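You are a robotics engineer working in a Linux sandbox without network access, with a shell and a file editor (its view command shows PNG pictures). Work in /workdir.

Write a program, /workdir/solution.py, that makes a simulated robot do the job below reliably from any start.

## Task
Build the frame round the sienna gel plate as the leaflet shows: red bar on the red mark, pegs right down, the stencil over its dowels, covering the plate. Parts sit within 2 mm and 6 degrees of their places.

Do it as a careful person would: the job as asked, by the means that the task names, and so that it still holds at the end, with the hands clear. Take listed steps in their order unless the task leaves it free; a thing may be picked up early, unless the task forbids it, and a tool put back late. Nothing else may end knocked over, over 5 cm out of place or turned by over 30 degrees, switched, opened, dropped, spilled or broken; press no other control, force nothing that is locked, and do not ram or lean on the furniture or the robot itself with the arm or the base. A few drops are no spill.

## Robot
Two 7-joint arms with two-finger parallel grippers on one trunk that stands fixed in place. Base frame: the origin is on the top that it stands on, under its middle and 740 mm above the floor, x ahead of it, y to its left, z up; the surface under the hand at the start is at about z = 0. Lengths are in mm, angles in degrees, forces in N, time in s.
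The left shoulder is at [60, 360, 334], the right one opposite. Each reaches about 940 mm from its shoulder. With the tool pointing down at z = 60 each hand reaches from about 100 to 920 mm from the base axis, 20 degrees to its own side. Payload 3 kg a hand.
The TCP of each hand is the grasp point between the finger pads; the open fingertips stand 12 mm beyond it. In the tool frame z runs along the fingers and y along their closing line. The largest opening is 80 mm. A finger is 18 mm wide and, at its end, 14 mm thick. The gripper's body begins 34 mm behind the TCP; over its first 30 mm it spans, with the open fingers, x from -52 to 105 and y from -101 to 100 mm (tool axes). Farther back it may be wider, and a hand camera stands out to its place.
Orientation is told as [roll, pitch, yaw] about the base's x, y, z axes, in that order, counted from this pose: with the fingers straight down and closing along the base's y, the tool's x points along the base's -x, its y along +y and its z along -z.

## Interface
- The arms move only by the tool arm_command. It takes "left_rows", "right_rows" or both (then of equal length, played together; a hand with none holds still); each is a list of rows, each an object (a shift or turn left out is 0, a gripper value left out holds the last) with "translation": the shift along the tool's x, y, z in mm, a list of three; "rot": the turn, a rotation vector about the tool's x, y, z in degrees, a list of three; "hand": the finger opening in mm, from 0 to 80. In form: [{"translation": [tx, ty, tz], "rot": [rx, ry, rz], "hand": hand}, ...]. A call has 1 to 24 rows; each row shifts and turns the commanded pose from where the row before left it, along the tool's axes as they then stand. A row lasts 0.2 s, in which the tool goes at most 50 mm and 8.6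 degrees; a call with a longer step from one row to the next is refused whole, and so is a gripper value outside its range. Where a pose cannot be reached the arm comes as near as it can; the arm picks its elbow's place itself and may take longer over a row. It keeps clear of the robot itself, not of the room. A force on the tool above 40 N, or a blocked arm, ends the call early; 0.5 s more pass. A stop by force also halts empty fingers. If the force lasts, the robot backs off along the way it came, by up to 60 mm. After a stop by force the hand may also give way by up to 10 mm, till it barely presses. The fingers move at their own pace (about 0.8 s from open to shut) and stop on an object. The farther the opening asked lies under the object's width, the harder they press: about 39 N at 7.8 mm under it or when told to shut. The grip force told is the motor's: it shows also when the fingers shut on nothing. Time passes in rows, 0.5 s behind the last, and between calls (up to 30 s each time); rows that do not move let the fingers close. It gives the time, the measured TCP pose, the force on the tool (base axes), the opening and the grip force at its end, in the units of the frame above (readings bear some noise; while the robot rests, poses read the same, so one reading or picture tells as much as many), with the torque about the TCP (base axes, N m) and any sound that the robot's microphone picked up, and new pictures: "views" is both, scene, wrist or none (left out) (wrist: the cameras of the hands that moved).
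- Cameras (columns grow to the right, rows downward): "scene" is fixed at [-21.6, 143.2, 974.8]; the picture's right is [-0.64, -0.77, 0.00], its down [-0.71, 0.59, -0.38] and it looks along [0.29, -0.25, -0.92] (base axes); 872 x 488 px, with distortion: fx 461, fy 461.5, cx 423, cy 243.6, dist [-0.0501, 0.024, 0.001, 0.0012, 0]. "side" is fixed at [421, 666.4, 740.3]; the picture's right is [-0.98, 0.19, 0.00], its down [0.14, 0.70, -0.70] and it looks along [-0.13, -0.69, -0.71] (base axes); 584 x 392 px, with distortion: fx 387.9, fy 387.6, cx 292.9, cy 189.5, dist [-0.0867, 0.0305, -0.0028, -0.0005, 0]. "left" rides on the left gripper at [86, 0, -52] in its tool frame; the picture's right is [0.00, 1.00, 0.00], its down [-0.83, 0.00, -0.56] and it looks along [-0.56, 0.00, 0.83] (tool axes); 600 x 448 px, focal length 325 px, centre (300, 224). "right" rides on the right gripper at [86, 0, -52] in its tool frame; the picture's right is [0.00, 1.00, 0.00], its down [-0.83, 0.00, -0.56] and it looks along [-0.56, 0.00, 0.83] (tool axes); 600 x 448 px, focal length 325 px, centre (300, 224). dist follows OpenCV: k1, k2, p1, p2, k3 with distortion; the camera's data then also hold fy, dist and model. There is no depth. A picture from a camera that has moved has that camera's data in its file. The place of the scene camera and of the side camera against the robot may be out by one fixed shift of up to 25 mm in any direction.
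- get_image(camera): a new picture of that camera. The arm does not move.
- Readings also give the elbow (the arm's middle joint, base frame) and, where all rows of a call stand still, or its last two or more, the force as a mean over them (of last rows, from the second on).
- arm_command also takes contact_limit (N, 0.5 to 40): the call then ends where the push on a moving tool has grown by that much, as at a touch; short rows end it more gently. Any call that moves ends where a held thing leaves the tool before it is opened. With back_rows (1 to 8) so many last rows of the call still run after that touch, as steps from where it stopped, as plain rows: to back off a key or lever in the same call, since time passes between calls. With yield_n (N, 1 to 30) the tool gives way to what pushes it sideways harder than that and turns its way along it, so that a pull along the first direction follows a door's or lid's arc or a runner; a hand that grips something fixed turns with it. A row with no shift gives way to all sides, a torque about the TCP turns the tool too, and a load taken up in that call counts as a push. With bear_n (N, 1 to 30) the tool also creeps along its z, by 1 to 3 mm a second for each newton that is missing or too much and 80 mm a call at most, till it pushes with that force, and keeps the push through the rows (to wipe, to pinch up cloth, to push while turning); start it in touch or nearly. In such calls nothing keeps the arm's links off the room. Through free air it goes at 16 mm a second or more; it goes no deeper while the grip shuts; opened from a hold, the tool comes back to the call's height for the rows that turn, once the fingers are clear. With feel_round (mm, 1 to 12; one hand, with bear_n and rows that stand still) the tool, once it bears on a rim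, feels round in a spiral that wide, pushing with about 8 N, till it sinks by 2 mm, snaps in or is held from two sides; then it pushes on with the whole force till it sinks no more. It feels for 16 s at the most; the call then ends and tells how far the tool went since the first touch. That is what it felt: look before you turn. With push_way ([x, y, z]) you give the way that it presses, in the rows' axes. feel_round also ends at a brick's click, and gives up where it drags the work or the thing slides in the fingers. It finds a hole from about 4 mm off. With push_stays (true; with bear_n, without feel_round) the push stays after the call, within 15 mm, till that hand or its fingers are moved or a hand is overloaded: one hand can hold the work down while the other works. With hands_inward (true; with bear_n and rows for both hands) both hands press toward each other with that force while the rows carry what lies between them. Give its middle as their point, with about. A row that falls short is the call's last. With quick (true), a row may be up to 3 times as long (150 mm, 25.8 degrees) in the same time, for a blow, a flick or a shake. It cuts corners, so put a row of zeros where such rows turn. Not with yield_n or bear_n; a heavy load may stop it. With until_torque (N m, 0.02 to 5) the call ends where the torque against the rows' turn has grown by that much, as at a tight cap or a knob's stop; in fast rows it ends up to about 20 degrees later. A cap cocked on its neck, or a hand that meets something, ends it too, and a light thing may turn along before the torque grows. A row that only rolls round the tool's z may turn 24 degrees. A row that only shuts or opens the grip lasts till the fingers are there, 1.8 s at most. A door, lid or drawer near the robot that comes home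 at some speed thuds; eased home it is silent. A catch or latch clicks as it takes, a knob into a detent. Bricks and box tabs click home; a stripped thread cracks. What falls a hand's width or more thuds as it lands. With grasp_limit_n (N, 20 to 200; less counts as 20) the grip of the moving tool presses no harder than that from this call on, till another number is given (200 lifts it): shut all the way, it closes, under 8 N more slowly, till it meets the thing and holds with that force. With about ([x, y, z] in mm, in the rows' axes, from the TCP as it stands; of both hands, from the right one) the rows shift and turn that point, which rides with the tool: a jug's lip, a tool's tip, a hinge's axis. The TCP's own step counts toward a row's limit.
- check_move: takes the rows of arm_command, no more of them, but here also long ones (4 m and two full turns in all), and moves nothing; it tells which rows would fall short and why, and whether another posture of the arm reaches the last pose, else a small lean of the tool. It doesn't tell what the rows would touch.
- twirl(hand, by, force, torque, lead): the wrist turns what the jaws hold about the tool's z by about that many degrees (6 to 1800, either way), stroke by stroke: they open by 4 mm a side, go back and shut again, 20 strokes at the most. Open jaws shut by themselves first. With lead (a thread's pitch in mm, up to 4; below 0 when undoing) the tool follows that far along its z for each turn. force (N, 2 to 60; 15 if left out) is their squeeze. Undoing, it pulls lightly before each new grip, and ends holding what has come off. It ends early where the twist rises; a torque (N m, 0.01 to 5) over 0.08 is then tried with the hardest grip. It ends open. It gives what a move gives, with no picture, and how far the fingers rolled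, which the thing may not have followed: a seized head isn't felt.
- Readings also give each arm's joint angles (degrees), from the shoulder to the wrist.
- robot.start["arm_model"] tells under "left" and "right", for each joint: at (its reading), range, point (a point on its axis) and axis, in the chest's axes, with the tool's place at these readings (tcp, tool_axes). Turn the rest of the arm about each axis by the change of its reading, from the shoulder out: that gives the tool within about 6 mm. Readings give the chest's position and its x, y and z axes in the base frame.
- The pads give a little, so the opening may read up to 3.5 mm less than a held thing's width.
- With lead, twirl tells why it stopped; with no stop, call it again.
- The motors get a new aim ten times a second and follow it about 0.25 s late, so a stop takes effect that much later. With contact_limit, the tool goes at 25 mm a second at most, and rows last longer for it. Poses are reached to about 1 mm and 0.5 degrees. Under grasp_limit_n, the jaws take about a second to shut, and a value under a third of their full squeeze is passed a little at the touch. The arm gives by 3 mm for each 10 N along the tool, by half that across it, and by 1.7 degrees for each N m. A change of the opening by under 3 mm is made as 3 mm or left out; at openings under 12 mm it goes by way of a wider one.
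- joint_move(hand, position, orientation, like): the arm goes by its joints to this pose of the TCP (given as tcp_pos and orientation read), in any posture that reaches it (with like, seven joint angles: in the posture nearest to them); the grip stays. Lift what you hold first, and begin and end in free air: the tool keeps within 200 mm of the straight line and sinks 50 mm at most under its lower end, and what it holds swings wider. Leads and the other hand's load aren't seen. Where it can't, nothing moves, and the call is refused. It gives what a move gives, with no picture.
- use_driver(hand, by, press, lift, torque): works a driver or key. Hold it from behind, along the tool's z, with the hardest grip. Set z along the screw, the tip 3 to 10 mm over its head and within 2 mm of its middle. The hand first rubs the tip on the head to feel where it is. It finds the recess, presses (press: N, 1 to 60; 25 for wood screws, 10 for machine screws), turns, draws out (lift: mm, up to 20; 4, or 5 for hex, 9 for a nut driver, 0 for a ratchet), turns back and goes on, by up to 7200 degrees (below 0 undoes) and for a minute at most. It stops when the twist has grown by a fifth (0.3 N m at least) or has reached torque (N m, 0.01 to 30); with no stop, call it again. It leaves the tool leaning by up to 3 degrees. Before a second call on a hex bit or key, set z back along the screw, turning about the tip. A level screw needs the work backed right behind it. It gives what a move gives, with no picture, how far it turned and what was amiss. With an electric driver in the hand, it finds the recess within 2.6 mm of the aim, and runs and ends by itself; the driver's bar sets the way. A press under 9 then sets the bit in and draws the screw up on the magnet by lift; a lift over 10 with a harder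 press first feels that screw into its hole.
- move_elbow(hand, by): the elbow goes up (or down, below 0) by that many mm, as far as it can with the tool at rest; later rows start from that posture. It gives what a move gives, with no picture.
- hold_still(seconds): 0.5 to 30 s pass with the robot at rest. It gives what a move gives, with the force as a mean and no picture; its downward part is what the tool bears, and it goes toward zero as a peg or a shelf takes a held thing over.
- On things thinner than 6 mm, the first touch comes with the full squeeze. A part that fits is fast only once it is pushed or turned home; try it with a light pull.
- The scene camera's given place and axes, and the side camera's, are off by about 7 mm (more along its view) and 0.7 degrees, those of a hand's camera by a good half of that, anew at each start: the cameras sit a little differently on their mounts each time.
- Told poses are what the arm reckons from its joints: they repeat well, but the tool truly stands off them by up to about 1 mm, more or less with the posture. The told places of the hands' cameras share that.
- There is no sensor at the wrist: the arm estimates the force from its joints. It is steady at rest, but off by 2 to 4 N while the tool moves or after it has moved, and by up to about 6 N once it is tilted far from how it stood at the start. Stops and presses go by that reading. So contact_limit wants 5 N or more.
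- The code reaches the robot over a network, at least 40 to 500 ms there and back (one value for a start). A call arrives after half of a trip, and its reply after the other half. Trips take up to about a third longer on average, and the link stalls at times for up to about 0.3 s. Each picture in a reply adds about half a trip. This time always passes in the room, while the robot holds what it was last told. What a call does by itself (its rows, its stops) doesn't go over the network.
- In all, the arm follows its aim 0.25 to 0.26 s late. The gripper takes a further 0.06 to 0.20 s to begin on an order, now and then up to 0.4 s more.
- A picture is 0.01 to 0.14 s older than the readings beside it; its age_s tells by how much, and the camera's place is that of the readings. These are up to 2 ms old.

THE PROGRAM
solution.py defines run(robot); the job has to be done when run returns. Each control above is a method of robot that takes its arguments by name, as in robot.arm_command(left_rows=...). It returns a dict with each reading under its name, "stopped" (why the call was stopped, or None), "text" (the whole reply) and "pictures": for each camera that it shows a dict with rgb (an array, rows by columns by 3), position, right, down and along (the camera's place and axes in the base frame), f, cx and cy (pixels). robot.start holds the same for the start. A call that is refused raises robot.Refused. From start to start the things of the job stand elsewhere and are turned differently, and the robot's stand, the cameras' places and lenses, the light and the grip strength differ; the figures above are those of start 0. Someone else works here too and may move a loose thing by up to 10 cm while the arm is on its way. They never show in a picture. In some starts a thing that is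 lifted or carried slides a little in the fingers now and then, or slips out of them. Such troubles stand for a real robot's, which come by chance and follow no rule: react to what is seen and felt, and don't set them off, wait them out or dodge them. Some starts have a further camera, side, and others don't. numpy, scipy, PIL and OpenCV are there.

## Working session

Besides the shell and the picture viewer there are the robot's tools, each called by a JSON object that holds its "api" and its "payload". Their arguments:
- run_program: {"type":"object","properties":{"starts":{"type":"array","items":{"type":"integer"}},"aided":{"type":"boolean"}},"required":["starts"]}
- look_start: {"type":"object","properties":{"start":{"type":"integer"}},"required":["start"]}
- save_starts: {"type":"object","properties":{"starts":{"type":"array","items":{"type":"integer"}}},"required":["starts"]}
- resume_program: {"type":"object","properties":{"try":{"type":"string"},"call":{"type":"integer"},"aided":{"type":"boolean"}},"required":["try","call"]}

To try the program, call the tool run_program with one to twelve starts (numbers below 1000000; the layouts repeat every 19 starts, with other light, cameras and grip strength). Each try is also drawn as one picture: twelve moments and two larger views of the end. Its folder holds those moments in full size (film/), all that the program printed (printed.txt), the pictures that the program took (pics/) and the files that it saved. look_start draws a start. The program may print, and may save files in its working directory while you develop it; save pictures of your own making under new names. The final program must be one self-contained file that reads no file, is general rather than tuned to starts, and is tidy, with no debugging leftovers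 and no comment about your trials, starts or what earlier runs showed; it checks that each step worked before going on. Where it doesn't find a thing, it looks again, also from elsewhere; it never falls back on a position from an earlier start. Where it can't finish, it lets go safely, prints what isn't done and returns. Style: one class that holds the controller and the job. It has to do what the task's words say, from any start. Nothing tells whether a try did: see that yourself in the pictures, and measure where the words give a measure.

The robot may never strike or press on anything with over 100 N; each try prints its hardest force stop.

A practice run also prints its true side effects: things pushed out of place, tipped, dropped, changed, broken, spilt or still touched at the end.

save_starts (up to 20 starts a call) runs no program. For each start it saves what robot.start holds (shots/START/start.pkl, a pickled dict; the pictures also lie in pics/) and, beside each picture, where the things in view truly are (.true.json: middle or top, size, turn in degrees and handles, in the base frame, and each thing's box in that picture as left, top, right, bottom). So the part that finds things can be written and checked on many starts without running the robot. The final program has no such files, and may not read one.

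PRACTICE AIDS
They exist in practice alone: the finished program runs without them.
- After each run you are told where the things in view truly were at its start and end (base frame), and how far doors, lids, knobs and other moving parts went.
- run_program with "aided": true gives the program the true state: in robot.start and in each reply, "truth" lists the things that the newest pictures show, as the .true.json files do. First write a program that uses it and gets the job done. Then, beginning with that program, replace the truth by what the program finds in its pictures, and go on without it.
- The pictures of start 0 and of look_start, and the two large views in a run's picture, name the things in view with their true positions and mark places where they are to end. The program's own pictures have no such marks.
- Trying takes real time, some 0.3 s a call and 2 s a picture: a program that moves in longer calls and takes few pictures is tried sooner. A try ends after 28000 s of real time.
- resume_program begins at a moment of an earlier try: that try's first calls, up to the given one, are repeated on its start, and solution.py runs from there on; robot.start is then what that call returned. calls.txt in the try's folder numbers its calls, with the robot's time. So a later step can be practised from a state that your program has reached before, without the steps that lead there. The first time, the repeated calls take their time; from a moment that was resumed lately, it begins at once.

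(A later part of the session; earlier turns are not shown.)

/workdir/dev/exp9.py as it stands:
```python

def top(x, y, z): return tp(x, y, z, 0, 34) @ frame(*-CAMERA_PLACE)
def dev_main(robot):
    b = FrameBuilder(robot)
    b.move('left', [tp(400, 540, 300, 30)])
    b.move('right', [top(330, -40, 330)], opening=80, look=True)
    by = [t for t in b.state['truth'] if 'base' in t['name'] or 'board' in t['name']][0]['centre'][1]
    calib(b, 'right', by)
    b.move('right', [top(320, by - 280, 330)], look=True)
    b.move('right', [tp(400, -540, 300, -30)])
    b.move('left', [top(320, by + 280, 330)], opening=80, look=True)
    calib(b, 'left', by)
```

{"api": "run_program", "payload": {"starts": [19,20,21,22,23,24,25,26,27,28,29,30], "aided": true}}

```text
start 19: the program ran to its end; ended at 20 s after 7 calls; force stops 0; side effects: none; picture: runs/020_start19/film.png
truly, at the start (base frame, mm): dark side bar middle [385.0, 183.0, 22.0], turned -88.0 degrees; dark side bar middle [385.0, -167.0, 22.0], turned -92.0 degrees; pale front bar middle [385.0, -227.0, 20.0], turned 1.0 degrees; red back bar middle [385.0, -287.0, 20.0], turned -1.0 degrees; yellow peg middle [245.0, -167.0, 30.0], turned -90.0 degrees; yellow peg middle [245.0, -217.0, 30.0], turned -90.0 degrees; yellow peg middle [245.0, -267.0, 30.0], turned -90.0 degrees; yellow peg middle [245.0, -317.0, 30.0], turned -90.0 degrees; register dowel middle [232.0, 155.0, 30.0], turned 81.0 degrees; register dowel middle [245.0, 258.0, 30.0], turned -90.0 degrees; framed pebble stencil middle [351.0, 309.0, 19.0], turned -145.0 degrees; frame leaflet middle [620.0, 8.0, 133.0], turned -90.0 degrees; gel plate base middle [320.0, 8.0, 26.0], turned -90.0 degrees; frame project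 board middle [355.0, 8.0, 16.0], turned -90.0 degrees; spotted cloth middle [332.0, 521.0, 15.0], its own corners [[468.0, 591.0, 1.0], [253.0, 601.0, 1.0], [205.0, 443.0, 1.0], [448.0, 453.0, 2.0]], 38% lying open
truly, at the end (base frame, mm): dark side bar middle [385.0, 183.0, 22.0], turned -88.0 degrees; dark side bar middle [385.0, -167.0, 22.0], turned -92.0 degrees; pale front bar middle [385.0, -227.0, 20.0], turned 1.0 degrees; red back bar middle [385.0, -287.0, 20.0], turned -1.0 degrees; yellow peg middle [245.0, -167.0, 30.0], turned -90.0 degrees; yellow peg middle [245.0, -217.0, 30.0], turned -90.0 degrees; yellow peg middle [245.0, -267.0, 30.0], turned -90.0 degrees; yellow peg middle [245.0, -317.0, 30.0], turned -90.0 degrees; register dowel middle [232.0, 155.0, 30.0], turned 81.0 degrees; register dowel middle [245.0, 258.0, 30.0], turned -90.0 degrees; framed pebble stencil middle [351.0, 309.0, 19.0], turned -145.0 degrees; gel plate base middle [320.0, 8.0, 26.0], turned -90.0 degrees; frame project board middle [355.0, 8.0, 16.0], turned -90.0 degrees; frame leaflet middle [620.0, 8.0, 133.0], turned -90.0 degrees; teal t-shirt middle [329.0, -496.0, 32.0], its own corners (two of the hem, then the upper outer ends) [[241.0, -504.0, 2.0], [314.0, -491.0, 1.0], [374.0, -594.0, 1.0], [270.0, -420.0, 1.0]], the middle of its top edge [416.0, -519.0, 2.0], 21% lying open
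calib right 0.8495597651896898 [ 0.07  0.14  0.49  0.04 -0.    0.2 ]
calib left 0.8630848638573267 [ 0.2   0.08  0.78  0.1  -0.02 -0.03]
cpu 1 s

start 20: the program ran to its end; ended at 19 s after 7 calls; force stops 0; side effects: none; picture: runs/020_start20/film.png
truly, at the start (base frame, mm): dark side bar middle [385.0, 83.0, 22.0], turned -88.0 degrees; dark side bar middle [385.0, -267.0, 22.0], turned -92.0 degrees; pale front bar middle [385.0, -327.0, 20.0], turned 1.0 degrees; red back bar middle [385.0, -387.0, 20.0], turned -1.0 degrees; yellow peg middle [245.0, -267.0, 30.0], turned -90.0 degrees; yellow peg middle [245.0, -317.0, 30.0], turned -90.0 degrees; yellow peg middle [245.0, -367.0, 30.0], turned -90.0 degrees; yellow peg middle [245.0, -417.0, 30.0], turned -90.0 degrees; register dowel middle [168.0, 52.0, 18.0], turned 78.0 degrees; register dowel middle [150.0, 188.0, 18.0], turned 4.0 degrees; framed pebble stencil middle [344.0, 220.0, 19.0], turned -35.0 degrees; frame leaflet middle [620.0, -92.0, 133.0], turned -90.0 degrees; teal t-shirt middle [329.0, -596.0, 32.0], its own corners (two of the hem, then the upper outer ends) [[241.0, -604.0, 2.0], [314.0, -591.0, 1.0], [374.0, -694.0, 1.0], [270.0, -520.0, 1.0]], the middle of its top edge [416.0, -619.0, 2.0], 21% lying open
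truly, at the end (base frame, mm): dark side bar middle [385.0, 83.0, 22.0], turned -88.0 degrees; dark side bar middle [385.0, -267.0, 22.0], turned -92.0 degrees; pale front bar middle [385.0, -327.0, 20.0], turned 1.0 degrees; red back bar middle [385.0, -387.0, 20.0], turned -1.0 degrees; yellow peg middle [245.0, -267.0, 30.0], turned -90.0 degrees; yellow peg middle [245.0, -317.0, 30.0], turned -90.0 degrees; yellow peg middle [245.0, -367.0, 30.0], turned -90.0 degrees; yellow peg middle [245.0, -417.0, 30.0], turned -90.0 degrees; register dowel middle [168.0, 52.0, 18.0], turned 78.0 degrees; register dowel middle [150.0, 188.0, 18.0], turned 4.0 degrees; framed pebble stencil middle [344.0, 220.0, 19.0], turned -35.0 degrees; gel plate base middle [320.0, -92.0, 26.0], turned -90.0 degrees; frame project board middle [355.0, -92.0, 16.0], turned -90.0 degrees; frame leaflet middle [620.0, -92.0, 133.0], turned -90.0 degrees; teal t-shirt middle [329.0, -596.0, 32.0], its own corners (two of the hem, then the upper outer ends) [[241.0, -604.0, 2.0], [314.0, -591.0, 1.0], [374.0, -694.0, 1.0], [270.0, -520.0, 1.0]], the middle of its top edge [416.0, -619.0, 2.0], 21% lying open
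calib right 0.8775986137309355 [0.56 0.01 0.09 0.1  0.01 0.04]
calib left 0.8094813101901641 [ 0.19 -0.15  0.1  -0.05  0.02  0.19]
cpu 1 s

start 21: the program ran to its end; ended at 19 s after 7 calls; force stops 0; side effects: none; picture: runs/020_start21/film.png
truly, at the start (base frame, mm): dark side bar middle [385.0, 183.0, 22.0], turned -88.0 degrees; dark side bar middle [358.0, -173.0, 22.0], turned 85.0 degrees; pale front bar middle [385.0, -227.0, 20.0], turned 1.0 degrees; red back bar middle [383.0, -320.0, 20.0], turned -22.0 degrees; yellow peg middle [245.0, -167.0, 30.0], turned -90.0 degrees; yellow peg middle [245.0, -217.0, 30.0], turned -90.0 degrees; yellow peg middle [245.0, -267.0, 30.0], turned -90.0 degrees; yellow peg middle [245.0, -317.0, 30.0], turned -90.0 degrees; register dowel middle [245.0, 198.0, 30.0], turned -90.0 degrees; register dowel middle [288.0, 304.0, 30.0], turned 9.0 degrees; framed pebble stencil middle [410.0, 288.0, 19.0], turned 77.0 degrees; frame leaflet middle [619.0, -3.0, 133.0], turned -91.0 degrees; teal t-shirt middle [329.0, -496.0, 32.0], its own corners (two of the hem, then the upper outer ends) [[242.0, -503.0, 2.0], [314.0, -491.0, 1.0], [374.0, -594.0, 1.0], [270.0, -420.0, 1.0]], the middle of its top edge [416.0, -519.0, 2.0], 21% lying open
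truly, at the end (base frame, mm): dark side bar middle [385.0, 183.0, 22.0], turned -88.0 degrees; dark side bar middle [358.0, -173.0, 22.0], turned 85.0 degrees; pale front bar middle [385.0, -227.0, 20.0], turned 1.0 degrees; red back bar middle [383.0, -320.0, 20.0], turned -22.0 degrees; yellow peg middle [245.0, -167.0, 30.0], turned -90.0 degrees; yellow peg middle [245.0, -217.0, 30.0], turned -90.0 degrees; yellow peg middle [245.0, -267.0, 30.0], turned -90.0 degrees; yellow peg middle [245.0, -317.0, 30.0], turned -90.0 degrees; register dowel middle [245.0, 198.0, 30.0], turned -90.0 degrees; register dowel middle [288.0, 304.0, 30.0], turned 9.0 degrees; framed pebble stencil middle [410.0, 288.0, 19.0], turned 77.0 degrees; gel plate base middle [320.0, 8.0, 26.0], turned -90.0 degrees; frame project board middle [355.0, 8.0, 16.0], turned -90.0 degrees; frame leaflet middle [619.0, -3.0, 133.0], turned -91.0 degrees; teal t-shirt middle [329.0, -496.0, 32.0], its own corners (two of the hem, then the upper outer ends) [[242.0, -503.0, 2.0], [314.0, -491.0, 1.0], [374.0, -594.0, 1.0], [270.0, -420.0, 1.0]], the middle of its top edge [416.0, -519.0, 2.0], 21% lying open
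calib right 0.8834371708427353 [ 0.32  0.17  0.1   0.01  0.   -0.11]
calib left 0.8645282889005533 [ 0.11 -0.24  0.02 -0.14  0.   -0.18]
cpu 1 s

start 22: the program ran to its end; ended at 17 s after 7 calls; force stops 0; side effects: none; picture: runs/020_start22/film.png
truly, at the start (base frame, mm): dark side bar middle [385.0, 183.0, 22.0], turned -88.0 degrees; dark side bar middle [385.0, -167.0, 22.0], turned -92.0 degrees; pale front bar middle [385.0, -227.0, 20.0], turned 1.0 degrees; red back bar middle [385.0, -287.0, 20.0], turned -1.0 degrees; yellow peg middle [245.0, -167.0, 30.0], turned -90.0 degrees; yellow peg middle [245.0, -217.0, 30.0], turned -90.0 degrees; yellow peg middle [245.0, -267.0, 30.0], turned -90.0 degrees; yellow peg middle [245.0, -317.0, 30.0], turned -90.0 degrees; register dowel middle [206.0, 153.0, 30.0], turned 176.0 degrees; register dowel middle [219.0, 264.0, 30.0], turned -11.0 degrees; framed pebble stencil middle [422.0, 298.0, 19.0], turned -49.0 degrees; frame leaflet middle [620.0, 8.0, 133.0], turned -90.0 degrees; frame project board middle [355.0, 8.0, 16.0], turned -90.0 degrees; gel plate base middle [320.0, 8.0, 26.0], turned -90.0 degrees; teal t-shirt middle [329.0, -496.0, 32.0], its own corners (two of the hem, then the upper outer ends) [[241.0, -504.0, 2.0], [314.0, -491.0, 1.0], [374.0, -594.0, 1.0], [270.0, -420.0, 1.0]], the middle of its top edge [416.0, -519.0, 2.0], 21% lying open; spotted cloth middle [332.0, 521.0, 15.0], its own corners [[468.0, 591.0, 1.0], [253.0, 601.0, 1.0], [205.0, 443.0, 1.0], [448.0, 453.0, 2.0]], 38% lying open
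truly, at the end (base frame, mm): dark side bar middle [385.0, 183.0, 22.0], turned -88.0 degrees; dark side bar middle [385.0, -167.0, 22.0], turned -92.0 degrees; pale front bar middle [385.0, -227.0, 20.0], turned 1.0 degrees; red back bar middle [385.0, -287.0, 20.0], turned -1.0 degrees; yellow peg middle [245.0, -167.0, 30.0], turned -90.0 degrees; yellow peg middle [245.0, -217.0, 30.0], turned -90.0 degrees; yellow peg middle [245.0, -267.0, 30.0], turned -90.0 degrees; yellow peg middle [245.0, -317.0, 30.0], turned -90.0 degrees; register dowel middle [206.0, 153.0, 30.0], turned 176.0 degrees; register dowel middle [219.0, 264.0, 30.0], turned -11.0 degrees; framed pebble stencil middle [422.0, 298.0, 19.0], turned -49.0 degrees; gel plate base middle [320.0, 8.0, 26.0], turned -90.0 degrees; frame project board middle [355.0, 8.0, 16.0], turned -90.0 degrees; frame leaflet middle [620.0, 8.0, 133.0], turned -90.0 degrees; teal t-shirt middle [329.0, -496.0, 32.0], its own corners (two of the hem, then the upper outer ends) [[241.0, -504.0, 2.0], [314.0, -491.0, 1.0], [374.0, -594.0, 1.0], [270.0, -420.0, 1.0]], the middle of its top edge [416.0, -519.0, 2.0], 21% lying open
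calib right 0.8513306770816522 [-0.24  0.59  0.16  0.07  0.01 -0.35]
calib left 0.8063703563784375 [ 0.59 -0.39  0.02 -0.07 -0.   -0.04]
cpu 1 s

start 23: the program ran to its end; ended at 20 s after 7 calls; force stops 0; side effects: none; picture: runs/020_start23/film.png
truly, at the start (base frame, mm): dark side bar middle [385.0, 183.0, 22.0], turned -88.0 degrees; dark side bar middle [385.0, -167.0, 22.0], turned -92.0 degrees; pale front bar middle [385.0, -227.0, 20.0], turned 1.0 degrees; red back bar middle [421.0, -318.0, 20.0], turned 149.0 degrees; yellow peg middle [245.0, -167.0, 30.0], turned -90.0 degrees; yellow peg middle [245.0, -217.0, 30.0], turned -90.0 degrees; yellow peg middle [245.0, -267.0, 30.0], turned -90.0 degrees; yellow peg middle [245.0, -317.0, 30.0], turned -90.0 degrees; register dowel middle [170.0, 147.0, 18.0], turned -137.0 degrees; register dowel middle [258.0, 301.0, 30.0], turned -134.0 degrees; framed pebble stencil middle [430.0, 303.0, 19.0], turned 15.0 degrees; frame leaflet middle [620.0, 8.0, 133.0], turned -90.0 degrees; gel plate base middle [320.0, 8.0, 26.0], turned -90.0 degrees; frame project board middle [355.0, 8.0, 16.0], turned -90.0 degrees; teal t-shirt middle [329.0, -496.0, 32.0], its own corners (two of the hem, then the upper outer ends) [[242.0, -503.0, 2.0], [314.0, -491.0, 1.0], [374.0, -594.0, 1.0], [270.0, -420.0, 1.0]], the middle of its top edge [416.0, -519.0, 2.0], 21% lying open
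truly, at the end (base frame, mm): dark side bar middle [385.0, 183.0, 22.0], turned -88.0 degrees; dark side bar middle [385.0, -167.0, 22.0], turned -92.0 degrees; pale front bar middle [385.0, -227.0, 20.0], turned 1.0 degrees; red back bar middle [421.0, -318.0, 20.0], turned 149.0 degrees; yellow peg middle [245.0, -167.0, 30.0], turned -90.0 degrees; yellow peg middle [245.0, -217.0, 30.0], turned -90.0 degrees; yellow peg middle [245.0, -267.0, 30.0], turned -90.0 degrees; yellow peg middle [245.0, -317.0, 30.0], turned -90.0 degrees; register dowel middle [170.0, 147.0, 18.0], turned -137.0 degrees; register dowel middle [258.0, 301.0, 30.0], turned -134.0 degrees; framed pebble stencil middle [430.0, 303.0, 19.0], turned 15.0 degrees; gel plate base middle [320.0, 8.0, 26.0], turned -90.0 degrees; frame project board middle [355.0, 8.0, 16.0], turned -90.0 degrees; frame leaflet middle [620.0, 8.0, 133.0], turned -90.0 degrees; teal t-shirt middle [329.0, -496.0, 32.0], its own corners (two of the hem, then the upper outer ends) [[242.0, -503.0, 2.0], [314.0, -491.0, 1.0], [374.0, -594.0, 1.0], [270.0, -420.0, 1.0]], the middle of its top edge [416.0, -519.0, 2.0], 21% lying open
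calib right 0.8310135722091656 [-0.23  1.03  0.04  0.12  0.01  0.18]
calib left 0.8326855066661665 [ 0.77  0.2   0.6   0.09 -0.06  0.02]
cpu 1 s

start 24: the program ran to its end; ended at 18 s after 7 calls; force stops 0; side effects: none; picture: runs/020_start24/film.png
truly, at the start (base frame, mm): dark side bar middle [385.0, 183.0, 22.0], turned -88.0 degrees; dark side bar middle [385.0, -167.0, 22.0], turned -92.0 degrees; pale front bar middle [385.0, -227.0, 20.0], turned 1.0 degrees; red back bar middle [385.0, -287.0, 20.0], turned -1.0 degrees; yellow peg middle [245.0, -167.0, 30.0], turned -90.0 degrees; yellow peg middle [245.0, -217.0, 30.0], turned -90.0 degrees; yellow peg middle [245.0, -267.0, 30.0], turned -90.0 degrees; yellow peg middle [245.0, -317.0, 30.0], turned -90.0 degrees; register dowel middle [271.0, 203.0, 30.0], turned -175.0 degrees; register dowel middle [282.0, 299.0, 30.0], turned 34.0 degrees; framed pebble stencil middle [393.0, 297.0, 19.0], turned -89.0 degrees; frame leaflet middle [620.0, 8.0, 133.0], turned -90.0 degrees; teal t-shirt middle [329.0, -496.0, 32.0], its own corners (two of the hem, then the upper outer ends) [[242.0, -503.0, 2.0], [314.0, -491.0, 1.0], [374.0, -594.0, 1.0], [270.0, -420.0, 1.0]], the middle of its top edge [416.0, -519.0, 2.0], 21% lying open; frame project board middle [355.0, 8.0, 16.0], turned -90.0 degrees; spotted cloth middle [332.0, 521.0, 15.0], its own corners [[468.0, 591.0, 1.0], [253.0, 601.0, 1.0], [205.0, 443.0, 1.0], [448.0, 453.0, 2.0]], 38% lying open; gel plate base middle [320.0, 8.0, 26.0], turned -90.0 degrees
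truly, at the end (base frame, mm): dark side bar middle [385.0, 183.0, 22.0], turned -88.0 degrees; dark side bar middle [385.0, -167.0, 22.0], turned -92.0 degrees; pale front bar middle [385.0, -227.0, 20.0], turned 1.0 degrees; red back bar middle [385.0, -287.0, 20.0], turned -1.0 degrees; yellow peg middle [245.0, -167.0, 30.0], turned -90.0 degrees; yellow peg middle [245.0, -217.0, 30.0], turned -90.0 degrees; yellow peg middle [245.0, -267.0, 30.0], turned -90.0 degrees; yellow peg middle [245.0, -317.0, 30.0], turned -90.0 degrees; register dowel middle [271.0, 203.0, 30.0], turned -175.0 degrees; register dowel middle [282.0, 299.0, 30.0], turned 34.0 degrees; framed pebble stencil middle [393.0, 297.0, 19.0], turned -89.0 degrees; gel plate base middle [320.0, 8.0, 26.0], turned -90.0 degrees; frame project board middle [355.0, 8.0, 16.0], turned -90.0 degrees; frame leaflet middle [620.0, 8.0, 133.0], turned -90.0 degrees; teal t-shirt middle [329.0, -496.0, 32.0], its own corners (two of the hem, then the upper outer ends) [[242.0, -503.0, 2.0], [314.0, -491.0, 1.0], [374.0, -594.0, 1.0], [270.0, -420.0, 1.0]], the middle of its top edge [416.0, -519.0, 2.0], 21% lying open
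calib right 0.8483438479764873 [ 0.16  0.04  0.32  0.02 -0.    0.04]
calib left 0.8510364596488607 [ 0.34 -0.69  0.75 -0.11  0.    0.12]
cpu 1 s

start 25: the program ran to its end; ended at 21 s after 7 calls; force stops 0; side effects: none; picture: runs/020_start25/film.png
truly, at the start (base frame, mm): dark side bar middle [383.0, 203.0, 22.0], turned 91.0 degrees; dark side bar middle [385.0, -167.0, 22.0], turned -92.0 degrees; pale front bar middle [385.0, -227.0, 20.0], turned 1.0 degrees; red back bar middle [385.0, -287.0, 20.0], turned -1.0 degrees; yellow peg middle [245.0, -167.0, 30.0], turned -90.0 degrees; yellow peg middle [245.0, -217.0, 30.0], turned -90.0 degrees; yellow peg middle [245.0, -267.0, 30.0], turned -90.0 degrees; yellow peg middle [245.0, -317.0, 30.0], turned -90.0 degrees; register dowel middle [263.0, 212.0, 30.0], turned 85.0 degrees; register dowel middle [245.0, 258.0, 30.0], turned -90.0 degrees; framed pebble stencil middle [397.0, 323.0, 19.0], turned 148.0 degrees; frame leaflet middle [620.0, 8.0, 133.0], turned -90.0 degrees; frame project board middle [355.0, 8.0, 16.0], turned -90.0 degrees; gel plate base middle [320.0, 8.0, 26.0], turned -90.0 degrees; teal t-shirt middle [329.0, -496.0, 32.0], its own corners (two of the hem, then the upper outer ends) [[241.0, -504.0, 2.0], [314.0, -491.0, 1.0], [374.0, -594.0, 1.0], [270.0, -420.0, 1.0]], the middle of its top edge [416.0, -519.0, 2.0], 21% lying open
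truly, at the end (base frame, mm): dark side bar middle [383.0, 203.0, 22.0], turned 91.0 degrees; dark side bar middle [385.0, -167.0, 22.0], turned -92.0 degrees; pale front bar middle [385.0, -227.0, 20.0], turned 1.0 degrees; red back bar middle [385.0, -287.0, 20.0], turned -1.0 degrees; yellow peg middle [245.0, -167.0, 30.0], turned -90.0 degrees; yellow peg middle [245.0, -217.0, 30.0], turned -90.0 degrees; yellow peg middle [245.0, -267.0, 30.0], turned -90.0 degrees; yellow peg middle [245.0, -317.0, 30.0], turned -90.0 degrees; register dowel middle [263.0, 212.0, 30.0], turned 85.0 degrees; register dowel middle [245.0, 258.0, 30.0], turned -90.0 degrees; framed pebble stencil middle [397.0, 323.0, 19.0], turned 148.0 degrees; gel plate base middle [320.0, 8.0, 26.0], turned -90.0 degrees; frame project board middle [355.0, 8.0, 16.0], turned -90.0 degrees; frame leaflet middle [620.0, 8.0, 133.0], turned -90.0 degrees; teal t-shirt middle [329.0, -496.0, 32.0], its own corners (two of the hem, then the upper outer ends) [[241.0, -504.0, 2.0], [314.0, -491.0, 1.0], [374.0, -594.0, 1.0], [270.0, -420.0, 1.0]], the middle of its top edge [416.0, -519.0, 2.0], 21% lying open
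calib right 0.8626457771648586 [ 0.49  0.52  0.66  0.04 -0.   -0.06]
calib left 0.8353237428498737 [-0.02 -0.5   0.43 -0.19  0.01 -0.  ]
cpu 1 s

start 26: the program ran to its end; ended at 19 s after 7 calls; force stops 0; side effects: none; picture: runs/020_start26/film.png
truly, at the start (base frame, mm): dark side bar middle [370.0, 174.0, 22.0], turned -94.0 degrees; dark side bar middle [385.0, -167.0, 22.0], turned -92.0 degrees; pale front bar middle [385.0, -227.0, 20.0], turned 1.0 degrees; red back bar middle [385.0, -287.0, 20.0], turned -1.0 degrees; yellow peg middle [245.0, -167.0, 30.0], turned -90.0 degrees; yellow peg middle [245.0, -217.0, 30.0], turned -90.0 degrees; yellow peg middle [245.0, -267.0, 30.0], turned -90.0 degrees; yellow peg middle [245.0, -317.0, 30.0], turned -90.0 degrees; register dowel middle [187.0, 173.0, 6.0], turned -92.0 degrees; register dowel middle [187.0, 294.0, 18.0], turned -29.0 degrees; framed pebble stencil middle [393.0, 297.0, 19.0], turned -89.0 degrees; frame leaflet middle [620.0, 8.0, 133.0], turned -90.0 degrees; frame project board middle [355.0, 8.0, 16.0], turned -90.0 degrees; gel plate base middle [320.0, 8.0, 26.0], turned -90.0 degrees; teal t-shirt middle [329.0, -496.0, 32.0], its own corners (two of the hem, then the upper outer ends) [[241.0, -504.0, 2.0], [314.0, -491.0, 1.0], [374.0, -594.0, 1.0], [270.0, -420.0, 1.0]], the middle of its top edge [416.0, -519.0, 2.0], 21% lying open; spotted cloth middle [332.0, 521.0, 15.0], its own corners [[468.0, 591.0, 1.0], [253.0, 601.0, 1.0], [205.0, 443.0, 1.0], [448.0, 453.0, 2.0]], 38% lying open
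truly, at the end (base frame, mm): dark side bar middle [370.0, 174.0, 22.0], turned -94.0 degrees; dark side bar middle [385.0, -167.0, 22.0], turned -92.0 degrees; pale front bar middle [385.0, -227.0, 20.0], turned 1.0 degrees; red back bar middle [385.0, -287.0, 20.0], turned -1.0 degrees; yellow peg middle [245.0, -167.0, 30.0], turned -90.0 degrees; yellow peg middle [245.0, -217.0, 30.0], turned -90.0 degrees; yellow peg middle [245.0, -267.0, 30.0], turned -90.0 degrees; yellow peg middle [245.0, -317.0, 30.0], turned -90.0 degrees; register dowel middle [187.0, 173.0, 6.0], turned -92.0 degrees; register dowel middle [187.0, 294.0, 18.0], turned -29.0 degrees; framed pebble stencil middle [393.0, 297.0, 19.0], turned -89.0 degrees; gel plate base middle [320.0, 8.0, 26.0], turned -90.0 degrees; frame project board middle [355.0, 8.0, 16.0], turned -90.0 degrees; frame leaflet middle [620.0, 8.0, 133.0], turned -90.0 degrees; teal t-shirt middle [329.0, -496.0, 32.0], its own corners (two of the hem, then the upper outer ends) [[241.0, -504.0, 2.0], [314.0, -491.0, 1.0], [374.0, -594.0, 1.0], [270.0, -420.0, 1.0]], the middle of its top edge [416.0, -519.0, 2.0], 21% lying open
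calib right 0.8302715925639979 [ 0.41 -0.09  0.68  0.12  0.    0.  ]
calib left 0.8819010865579069 [-0.79 -0.38  0.63 -0.1   0.   -0.06]
cpu 1 s

start 27: the program ran to its end; ended at 19 s after 7 calls; force stops 0; side effects: none; picture: runs/020_start27/film.png
truly, at the start (base frame, mm): dark side bar middle [381.0, 170.0, 22.0], turned -85.0 degrees; dark side bar middle [385.0, -167.0, 22.0], turned -92.0 degrees; pale front bar middle [385.0, -227.0, 20.0], turned 1.0 degrees; red back bar middle [401.0, -292.0, 20.0], turned 15.0 degrees; yellow peg middle [245.0, -167.0, 30.0], turned -90.0 degrees; yellow peg middle [245.0, -217.0, 30.0], turned -90.0 degrees; yellow peg middle [245.0, -267.0, 30.0], turned -90.0 degrees; yellow peg middle [245.0, -317.0, 30.0], turned -90.0 degrees; register dowel middle [158.0, 142.0, 18.0], turned -83.0 degrees; register dowel middle [188.0, 283.0, 18.0], turned 80.0 degrees; framed pebble stencil middle [356.0, 312.0, 19.0], turned -148.0 degrees; frame leaflet middle [620.0, 8.0, 133.0], turned -90.0 degrees; frame project board middle [355.0, 8.0, 16.0], turned -90.0 degrees; gel plate base middle [320.0, 8.0, 26.0], turned -90.0 degrees; teal t-shirt middle [329.0, -496.0, 32.0], its own corners (two of the hem, then the upper outer ends) [[242.0, -503.0, 2.0], [314.0, -491.0, 1.0], [374.0, -594.0, 1.0], [270.0, -420.0, 1.0]], the middle of its top edge [416.0, -519.0, 2.0], 21% lying open
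truly, at the end (base frame, mm): dark side bar middle [381.0, 170.0, 22.0], turned -85.0 degrees; dark side bar middle [385.0, -167.0, 22.0], turned -92.0 degrees; pale front bar middle [385.0, -227.0, 20.0], turned 1.0 degrees; red back bar middle [401.0, -292.0, 20.0], turned 15.0 degrees; yellow peg middle [245.0, -167.0, 30.0], turned -90.0 degrees; yellow peg middle [245.0, -217.0, 30.0], turned -90.0 degrees; yellow peg middle [245.0, -267.0, 30.0], turned -90.0 degrees; yellow peg middle [245.0, -317.0, 30.0], turned -90.0 degrees; register dowel middle [158.0, 142.0, 18.0], turned -83.0 degrees; register dowel middle [188.0, 283.0, 18.0], turned 80.0 degrees; framed pebble stencil middle [356.0, 312.0, 19.0], turned -148.0 degrees; gel plate base middle [320.0, 8.0, 26.0], turned -90.0 degrees; frame project board middle [355.0, 8.0, 16.0], turned -90.0 degrees; frame leaflet middle [620.0, 8.0, 133.0], turned -90.0 degrees; teal t-shirt middle [329.0, -496.0, 32.0], its own corners (two of the hem, then the upper outer ends) [[242.0, -503.0, 2.0], [314.0, -491.0, 1.0], [374.0, -594.0, 1.0], [270.0, -420.0, 1.0]], the middle of its top edge [416.0, -519.0, 2.0], 21% lying open
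calib right 0.8788227044979419 [-0.13  0.32  0.26  0.09 -0.    0.02]
calib left 0.8574890120986751 [ 0.29  0.31 -0.15 -0.05  0.03  0.12]
cpu 1 s

start 28: the program ran to its end; ended at 20 s after 7 calls; force stops 0; side effects: none; picture: runs/020_start28/film.png
truly, at the start (base frame, mm): dark side bar middle [385.0, 183.0, 22.0], turned -88.0 degrees; dark side bar middle [385.0, -167.0, 22.0], turned -92.0 degrees; pale front bar middle [385.0, -227.0, 20.0], turned 1.0 degrees; red back bar middle [385.0, -287.0, 20.0], turned -1.0 degrees; yellow peg middle [245.0, -167.0, 30.0], turned -90.0 degrees; yellow peg middle [245.0, -217.0, 30.0], turned -90.0 degrees; yellow peg middle [245.0, -267.0, 30.0], turned -90.0 degrees; yellow peg middle [245.0, -317.0, 30.0], turned -90.0 degrees; register dowel middle [195.0, 173.0, 18.0], turned -33.0 degrees; register dowel middle [289.0, 298.0, 30.0], turned 103.0 degrees; framed pebble stencil middle [413.0, 316.0, 19.0], turned -159.0 degrees; frame leaflet middle [620.0, 8.0, 133.0], turned -90.0 degrees; frame project board middle [355.0, 8.0, 16.0], turned -90.0 degrees; gel plate base middle [320.0, 8.0, 26.0], turned -90.0 degrees; teal t-shirt middle [329.0, -496.0, 32.0], its own corners (two of the hem, then the upper outer ends) [[242.0, -503.0, 2.0], [314.0, -491.0, 1.0], [374.0, -594.0, 1.0], [270.0, -420.0, 1.0]], the middle of its top edge [416.0, -519.0, 2.0], 21% lying open; spotted cloth middle [332.0, 521.0, 15.0], its own corners [[468.0, 591.0, 1.0], [253.0, 601.0, 1.0], [205.0, 443.0, 1.0], [448.0, 453.0, 2.0]], 38% lying open
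truly, at the end (base frame, mm): dark side bar middle [385.0, 183.0, 22.0], turned -88.0 degrees; dark side bar middle [385.0, -167.0, 22.0], turned -92.0 degrees; pale front bar middle [385.0, -227.0, 20.0], turned 1.0 degrees; red back bar middle [385.0, -287.0, 20.0], turned -1.0 degrees; yellow peg middle [245.0, -167.0, 30.0], turned -90.0 degrees; yellow peg middle [245.0, -217.0, 30.0], turned -90.0 degrees; yellow peg middle [245.0, -267.0, 30.0], turned -90.0 degrees; yellow peg middle [245.0, -317.0, 30.0], turned -90.0 degrees; register dowel middle [195.0, 173.0, 18.0], turned -33.0 degrees; register dowel middle [289.0, 298.0, 30.0], turned 103.0 degrees; framed pebble stencil middle [413.0, 316.0, 19.0], turned -159.0 degrees; gel plate base middle [320.0, 8.0, 26.0], turned -90.0 degrees; frame project board middle [355.0, 8.0, 16.0], turned -90.0 degrees; frame leaflet middle [620.0, 8.0, 133.0], turned -90.0 degrees; teal t-shirt middle [329.0, -496.0, 32.0], its own corners (two of the hem, then the upper outer ends) [[242.0, -503.0, 2.0], [314.0, -491.0, 1.0], [374.0, -594.0, 1.0], [270.0, -420.0, 1.0]], the middle of its top edge [416.0, -519.0, 2.0], 21% lying open
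calib right 0.8489434208109017 [-0.61  0.66  0.42  0.05 -0.    0.05]
calib left 0.7865811721100251 [ 0.18  0.01  0.61 -0.14  0.01  0.23]
cpu 1 s

start 29: the program ran to its end; ended at 19 s after 7 calls; force stops 0; side effects: none; picture: runs/020_start29/film.png
truly, at the start (base frame, mm): dark side bar middle [367.0, 210.0, 22.0], turned 93.0 degrees; dark side bar middle [385.0, -167.0, 22.0], turned -92.0 degrees; pale front bar middle [385.0, -227.0, 20.0], turned 1.0 degrees; red back bar middle [419.0, -301.0, 20.0], turned -171.0 degrees; yellow peg middle [245.0, -167.0, 30.0], turned -90.0 degrees; yellow peg middle [245.0, -217.0, 30.0], turned -90.0 degrees; yellow peg middle [245.0, -267.0, 30.0], turned -90.0 degrees; yellow peg middle [245.0, -317.0, 30.0], turned -90.0 degrees; register dowel middle [171.0, 174.0, 18.0], turned 99.0 degrees; register dowel middle [167.0, 273.0, 18.0], turned 1.0 degrees; framed pebble stencil middle [408.0, 346.0, 27.0], turned -11.0 degrees; frame leaflet middle [620.0, 8.0, 133.0], turned -90.0 degrees; spotted cloth middle [332.0, 521.0, 15.0], its own corners [[468.0, 591.0, 1.0], [253.0, 601.0, 1.0], [205.0, 443.0, 1.0], [448.0, 453.0, 2.0]], 38% lying open; frame project board middle [355.0, 8.0, 16.0], turned -90.0 degrees; gel plate base middle [320.0, 8.0, 26.0], turned -90.0 degrees; teal t-shirt middle [329.0, -496.0, 32.0], its own corners (two of the hem, then the upper outer ends) [[241.0, -504.0, 2.0], [314.0, -491.0, 1.0], [374.0, -594.0, 1.0], [270.0, -420.0, 1.0]], the middle of its top edge [416.0, -519.0, 2.0], 21% lying open
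truly, at the end (base frame, mm): dark side bar middle [367.0, 210.0, 22.0], turned 93.0 degrees; dark side bar middle [385.0, -167.0, 22.0], turned -92.0 degrees; pale front bar middle [385.0, -227.0, 20.0], turned 1.0 degrees; red back bar middle [419.0, -301.0, 20.0], turned -171.0 degrees; yellow peg middle [245.0, -167.0, 30.0], turned -90.0 degrees; yellow peg middle [245.0, -217.0, 30.0], turned -90.0 degrees; yellow peg middle [245.0, -267.0, 30.0], turned -90.0 degrees; yellow peg middle [245.0, -317.0, 30.0], turned -90.0 degrees; register dowel middle [171.0, 174.0, 18.0], turned 99.0 degrees; register dowel middle [167.0, 273.0, 18.0], turned 1.0 degrees; framed pebble stencil middle [408.0, 346.0, 27.0], turned -11.0 degrees; gel plate base middle [320.0, 8.0, 26.0], turned -90.0 degrees; frame project board middle [355.0, 8.0, 16.0], turned -90.0 degrees; frame leaflet middle [620.0, 8.0, 133.0], turned -90.0 degrees; teal t-shirt middle [329.0, -496.0, 32.0], its own corners (two of the hem, then the upper outer ends) [[241.0, -504.0, 2.0], [314.0, -491.0, 1.0], [374.0, -594.0, 1.0], [270.0, -420.0, 1.0]], the middle of its top edge [416.0, -519.0, 2.0], 21% lying open
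calib right 0.8348613589733975 [-0.14  0.18  0.06  0.07 -0.04  0.15]
calib left 0.877400563468111 [ 0.   -0.05 -0.05 -0.09  0.01 -0.04]
cpu 1 s

start 30: the program ran to its end; ended at 20 s after 7 calls; force stops 0; side effects: none; picture: runs/020_start30/film.png
truly, at the start (base frame, mm): dark side bar middle [385.0, 183.0, 22.0], turned -88.0 degrees; dark side bar middle [403.0, -167.0, 22.0], turned 97.0 degrees; pale front bar middle [385.0, -227.0, 20.0], turned 1.0 degrees; red back bar middle [385.0, -287.0, 20.0], turned -1.0 degrees; yellow peg middle [245.0, -167.0, 30.0], turned -90.0 degrees; yellow peg middle [245.0, -217.0, 30.0], turned -90.0 degrees; yellow peg middle [245.0, -267.0, 30.0], turned -90.0 degrees; yellow peg middle [245.0, -317.0, 30.0], turned -90.0 degrees; register dowel middle [214.0, 154.0, 30.0], turned -22.0 degrees; register dowel middle [234.0, 292.0, 30.0], turned -59.0 degrees; framed pebble stencil middle [403.0, 301.0, 19.0], turned 99.0 degrees; frame leaflet middle [620.0, 8.0, 133.0], turned -90.0 degrees; teal t-shirt middle [329.0, -496.0, 32.0], its own corners (two of the hem, then the upper outer ends) [[242.0, -503.0, 2.0], [314.0, -491.0, 1.0], [374.0, -594.0, 1.0], [270.0, -420.0, 1.0]], the middle of its top edge [416.0, -519.0, 2.0], 21% lying open; frame project board middle [355.0, 8.0, 16.0], turned -90.0 degrees; gel plate base middle [320.0, 8.0, 26.0], turned -90.0 degrees
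truly, at the end (base frame, mm): dark side bar middle [385.0, 183.0, 22.0], turned -88.0 degrees; dark side bar middle [403.0, -167.0, 22.0], turned 97.0 degrees; pale front bar middle [385.0, -227.0, 20.0], turned 1.0 degrees; red back bar middle [385.0, -287.0, 20.0], turned -1.0 degrees; yellow peg middle [245.0, -167.0, 30.0], turned -90.0 degrees; yellow peg middle [245.0, -217.0, 30.0], turned -90.0 degrees; yellow peg middle [245.0, -267.0, 30.0], turned -90.0 degrees; yellow peg middle [245.0, -317.0, 30.0], turned -90.0 degrees; register dowel middle [214.0, 154.0, 30.0], turned -22.0 degrees; register dowel middle [234.0, 292.0, 30.0], turned -59.0 degrees; framed pebble stencil middle [403.0, 301.0, 19.0], turned 99.0 degrees; gel plate base middle [320.0, 8.0, 26.0], turned -90.0 degrees; frame project board middle [355.0, 8.0, 16.0], turned -90.0 degrees; frame leaflet middle [620.0, 8.0, 133.0], turned -90.0 degrees; teal t-shirt middle [329.0, -496.0, 32.0], its own corners (two of the hem, then the upper outer ends) [[242.0, -503.0, 2.0], [314.0, -491.0, 1.0], [374.0, -594.0, 1.0], [270.0, -420.0, 1.0]], the middle of its top edge [416.0, -519.0, 2.0], 21% lying open
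calib right 0.8861246080139938 [ 0.59  0.46  0.84  0.24 -0.    0.08]
calib left 0.857397644249109 [-0.13  0.44  0.5   0.07 -0.    0.1 ]
cpu 1 s
```

```bash
cd /workdir; python - <<'E'
import pickle
L=pickle.load(open('/workdir/runs/020_start19/log.pkl','rb'))
print([(i,list(r.get('pictures',{}))) for i,(n,k,r) in enumerate(L)])
for t in L[0][2]['truth']:
    if any(w in t['name'] for w in ('leaf','board','shirt','cloth')): print({k:v for k,v in t.items() if k in('name','centre','size','yaw','tilt','foot_top_z')})
E
```

```text
[(0, ['scene', 'right', 'left', 'side']), (1, []), (2, ['right']), (3, ['right']), (4, ['right']), (5, []), (6, ['left']), (7, ['left'])]
{'name': 'frame leaflet', 'centre': [620.0, 8.0, 133.0], 'size': [420.0, 193.0, 265.0], 'yaw': -90.0, 'tilt': 0, 'foot_top_z': [0.0, 265.0]}
{'name': 'frame project board', 'centre': [355.0, 8.0, 16.0], 'size': [730.0, 300.0, 32.0], 'yaw': -90.0, 'tilt': 0, 'foot_top_z': [0.0, 32.0]}
{'name': 'spotted cloth', 'centre': [332.0, 521.0, 15.0]}
```

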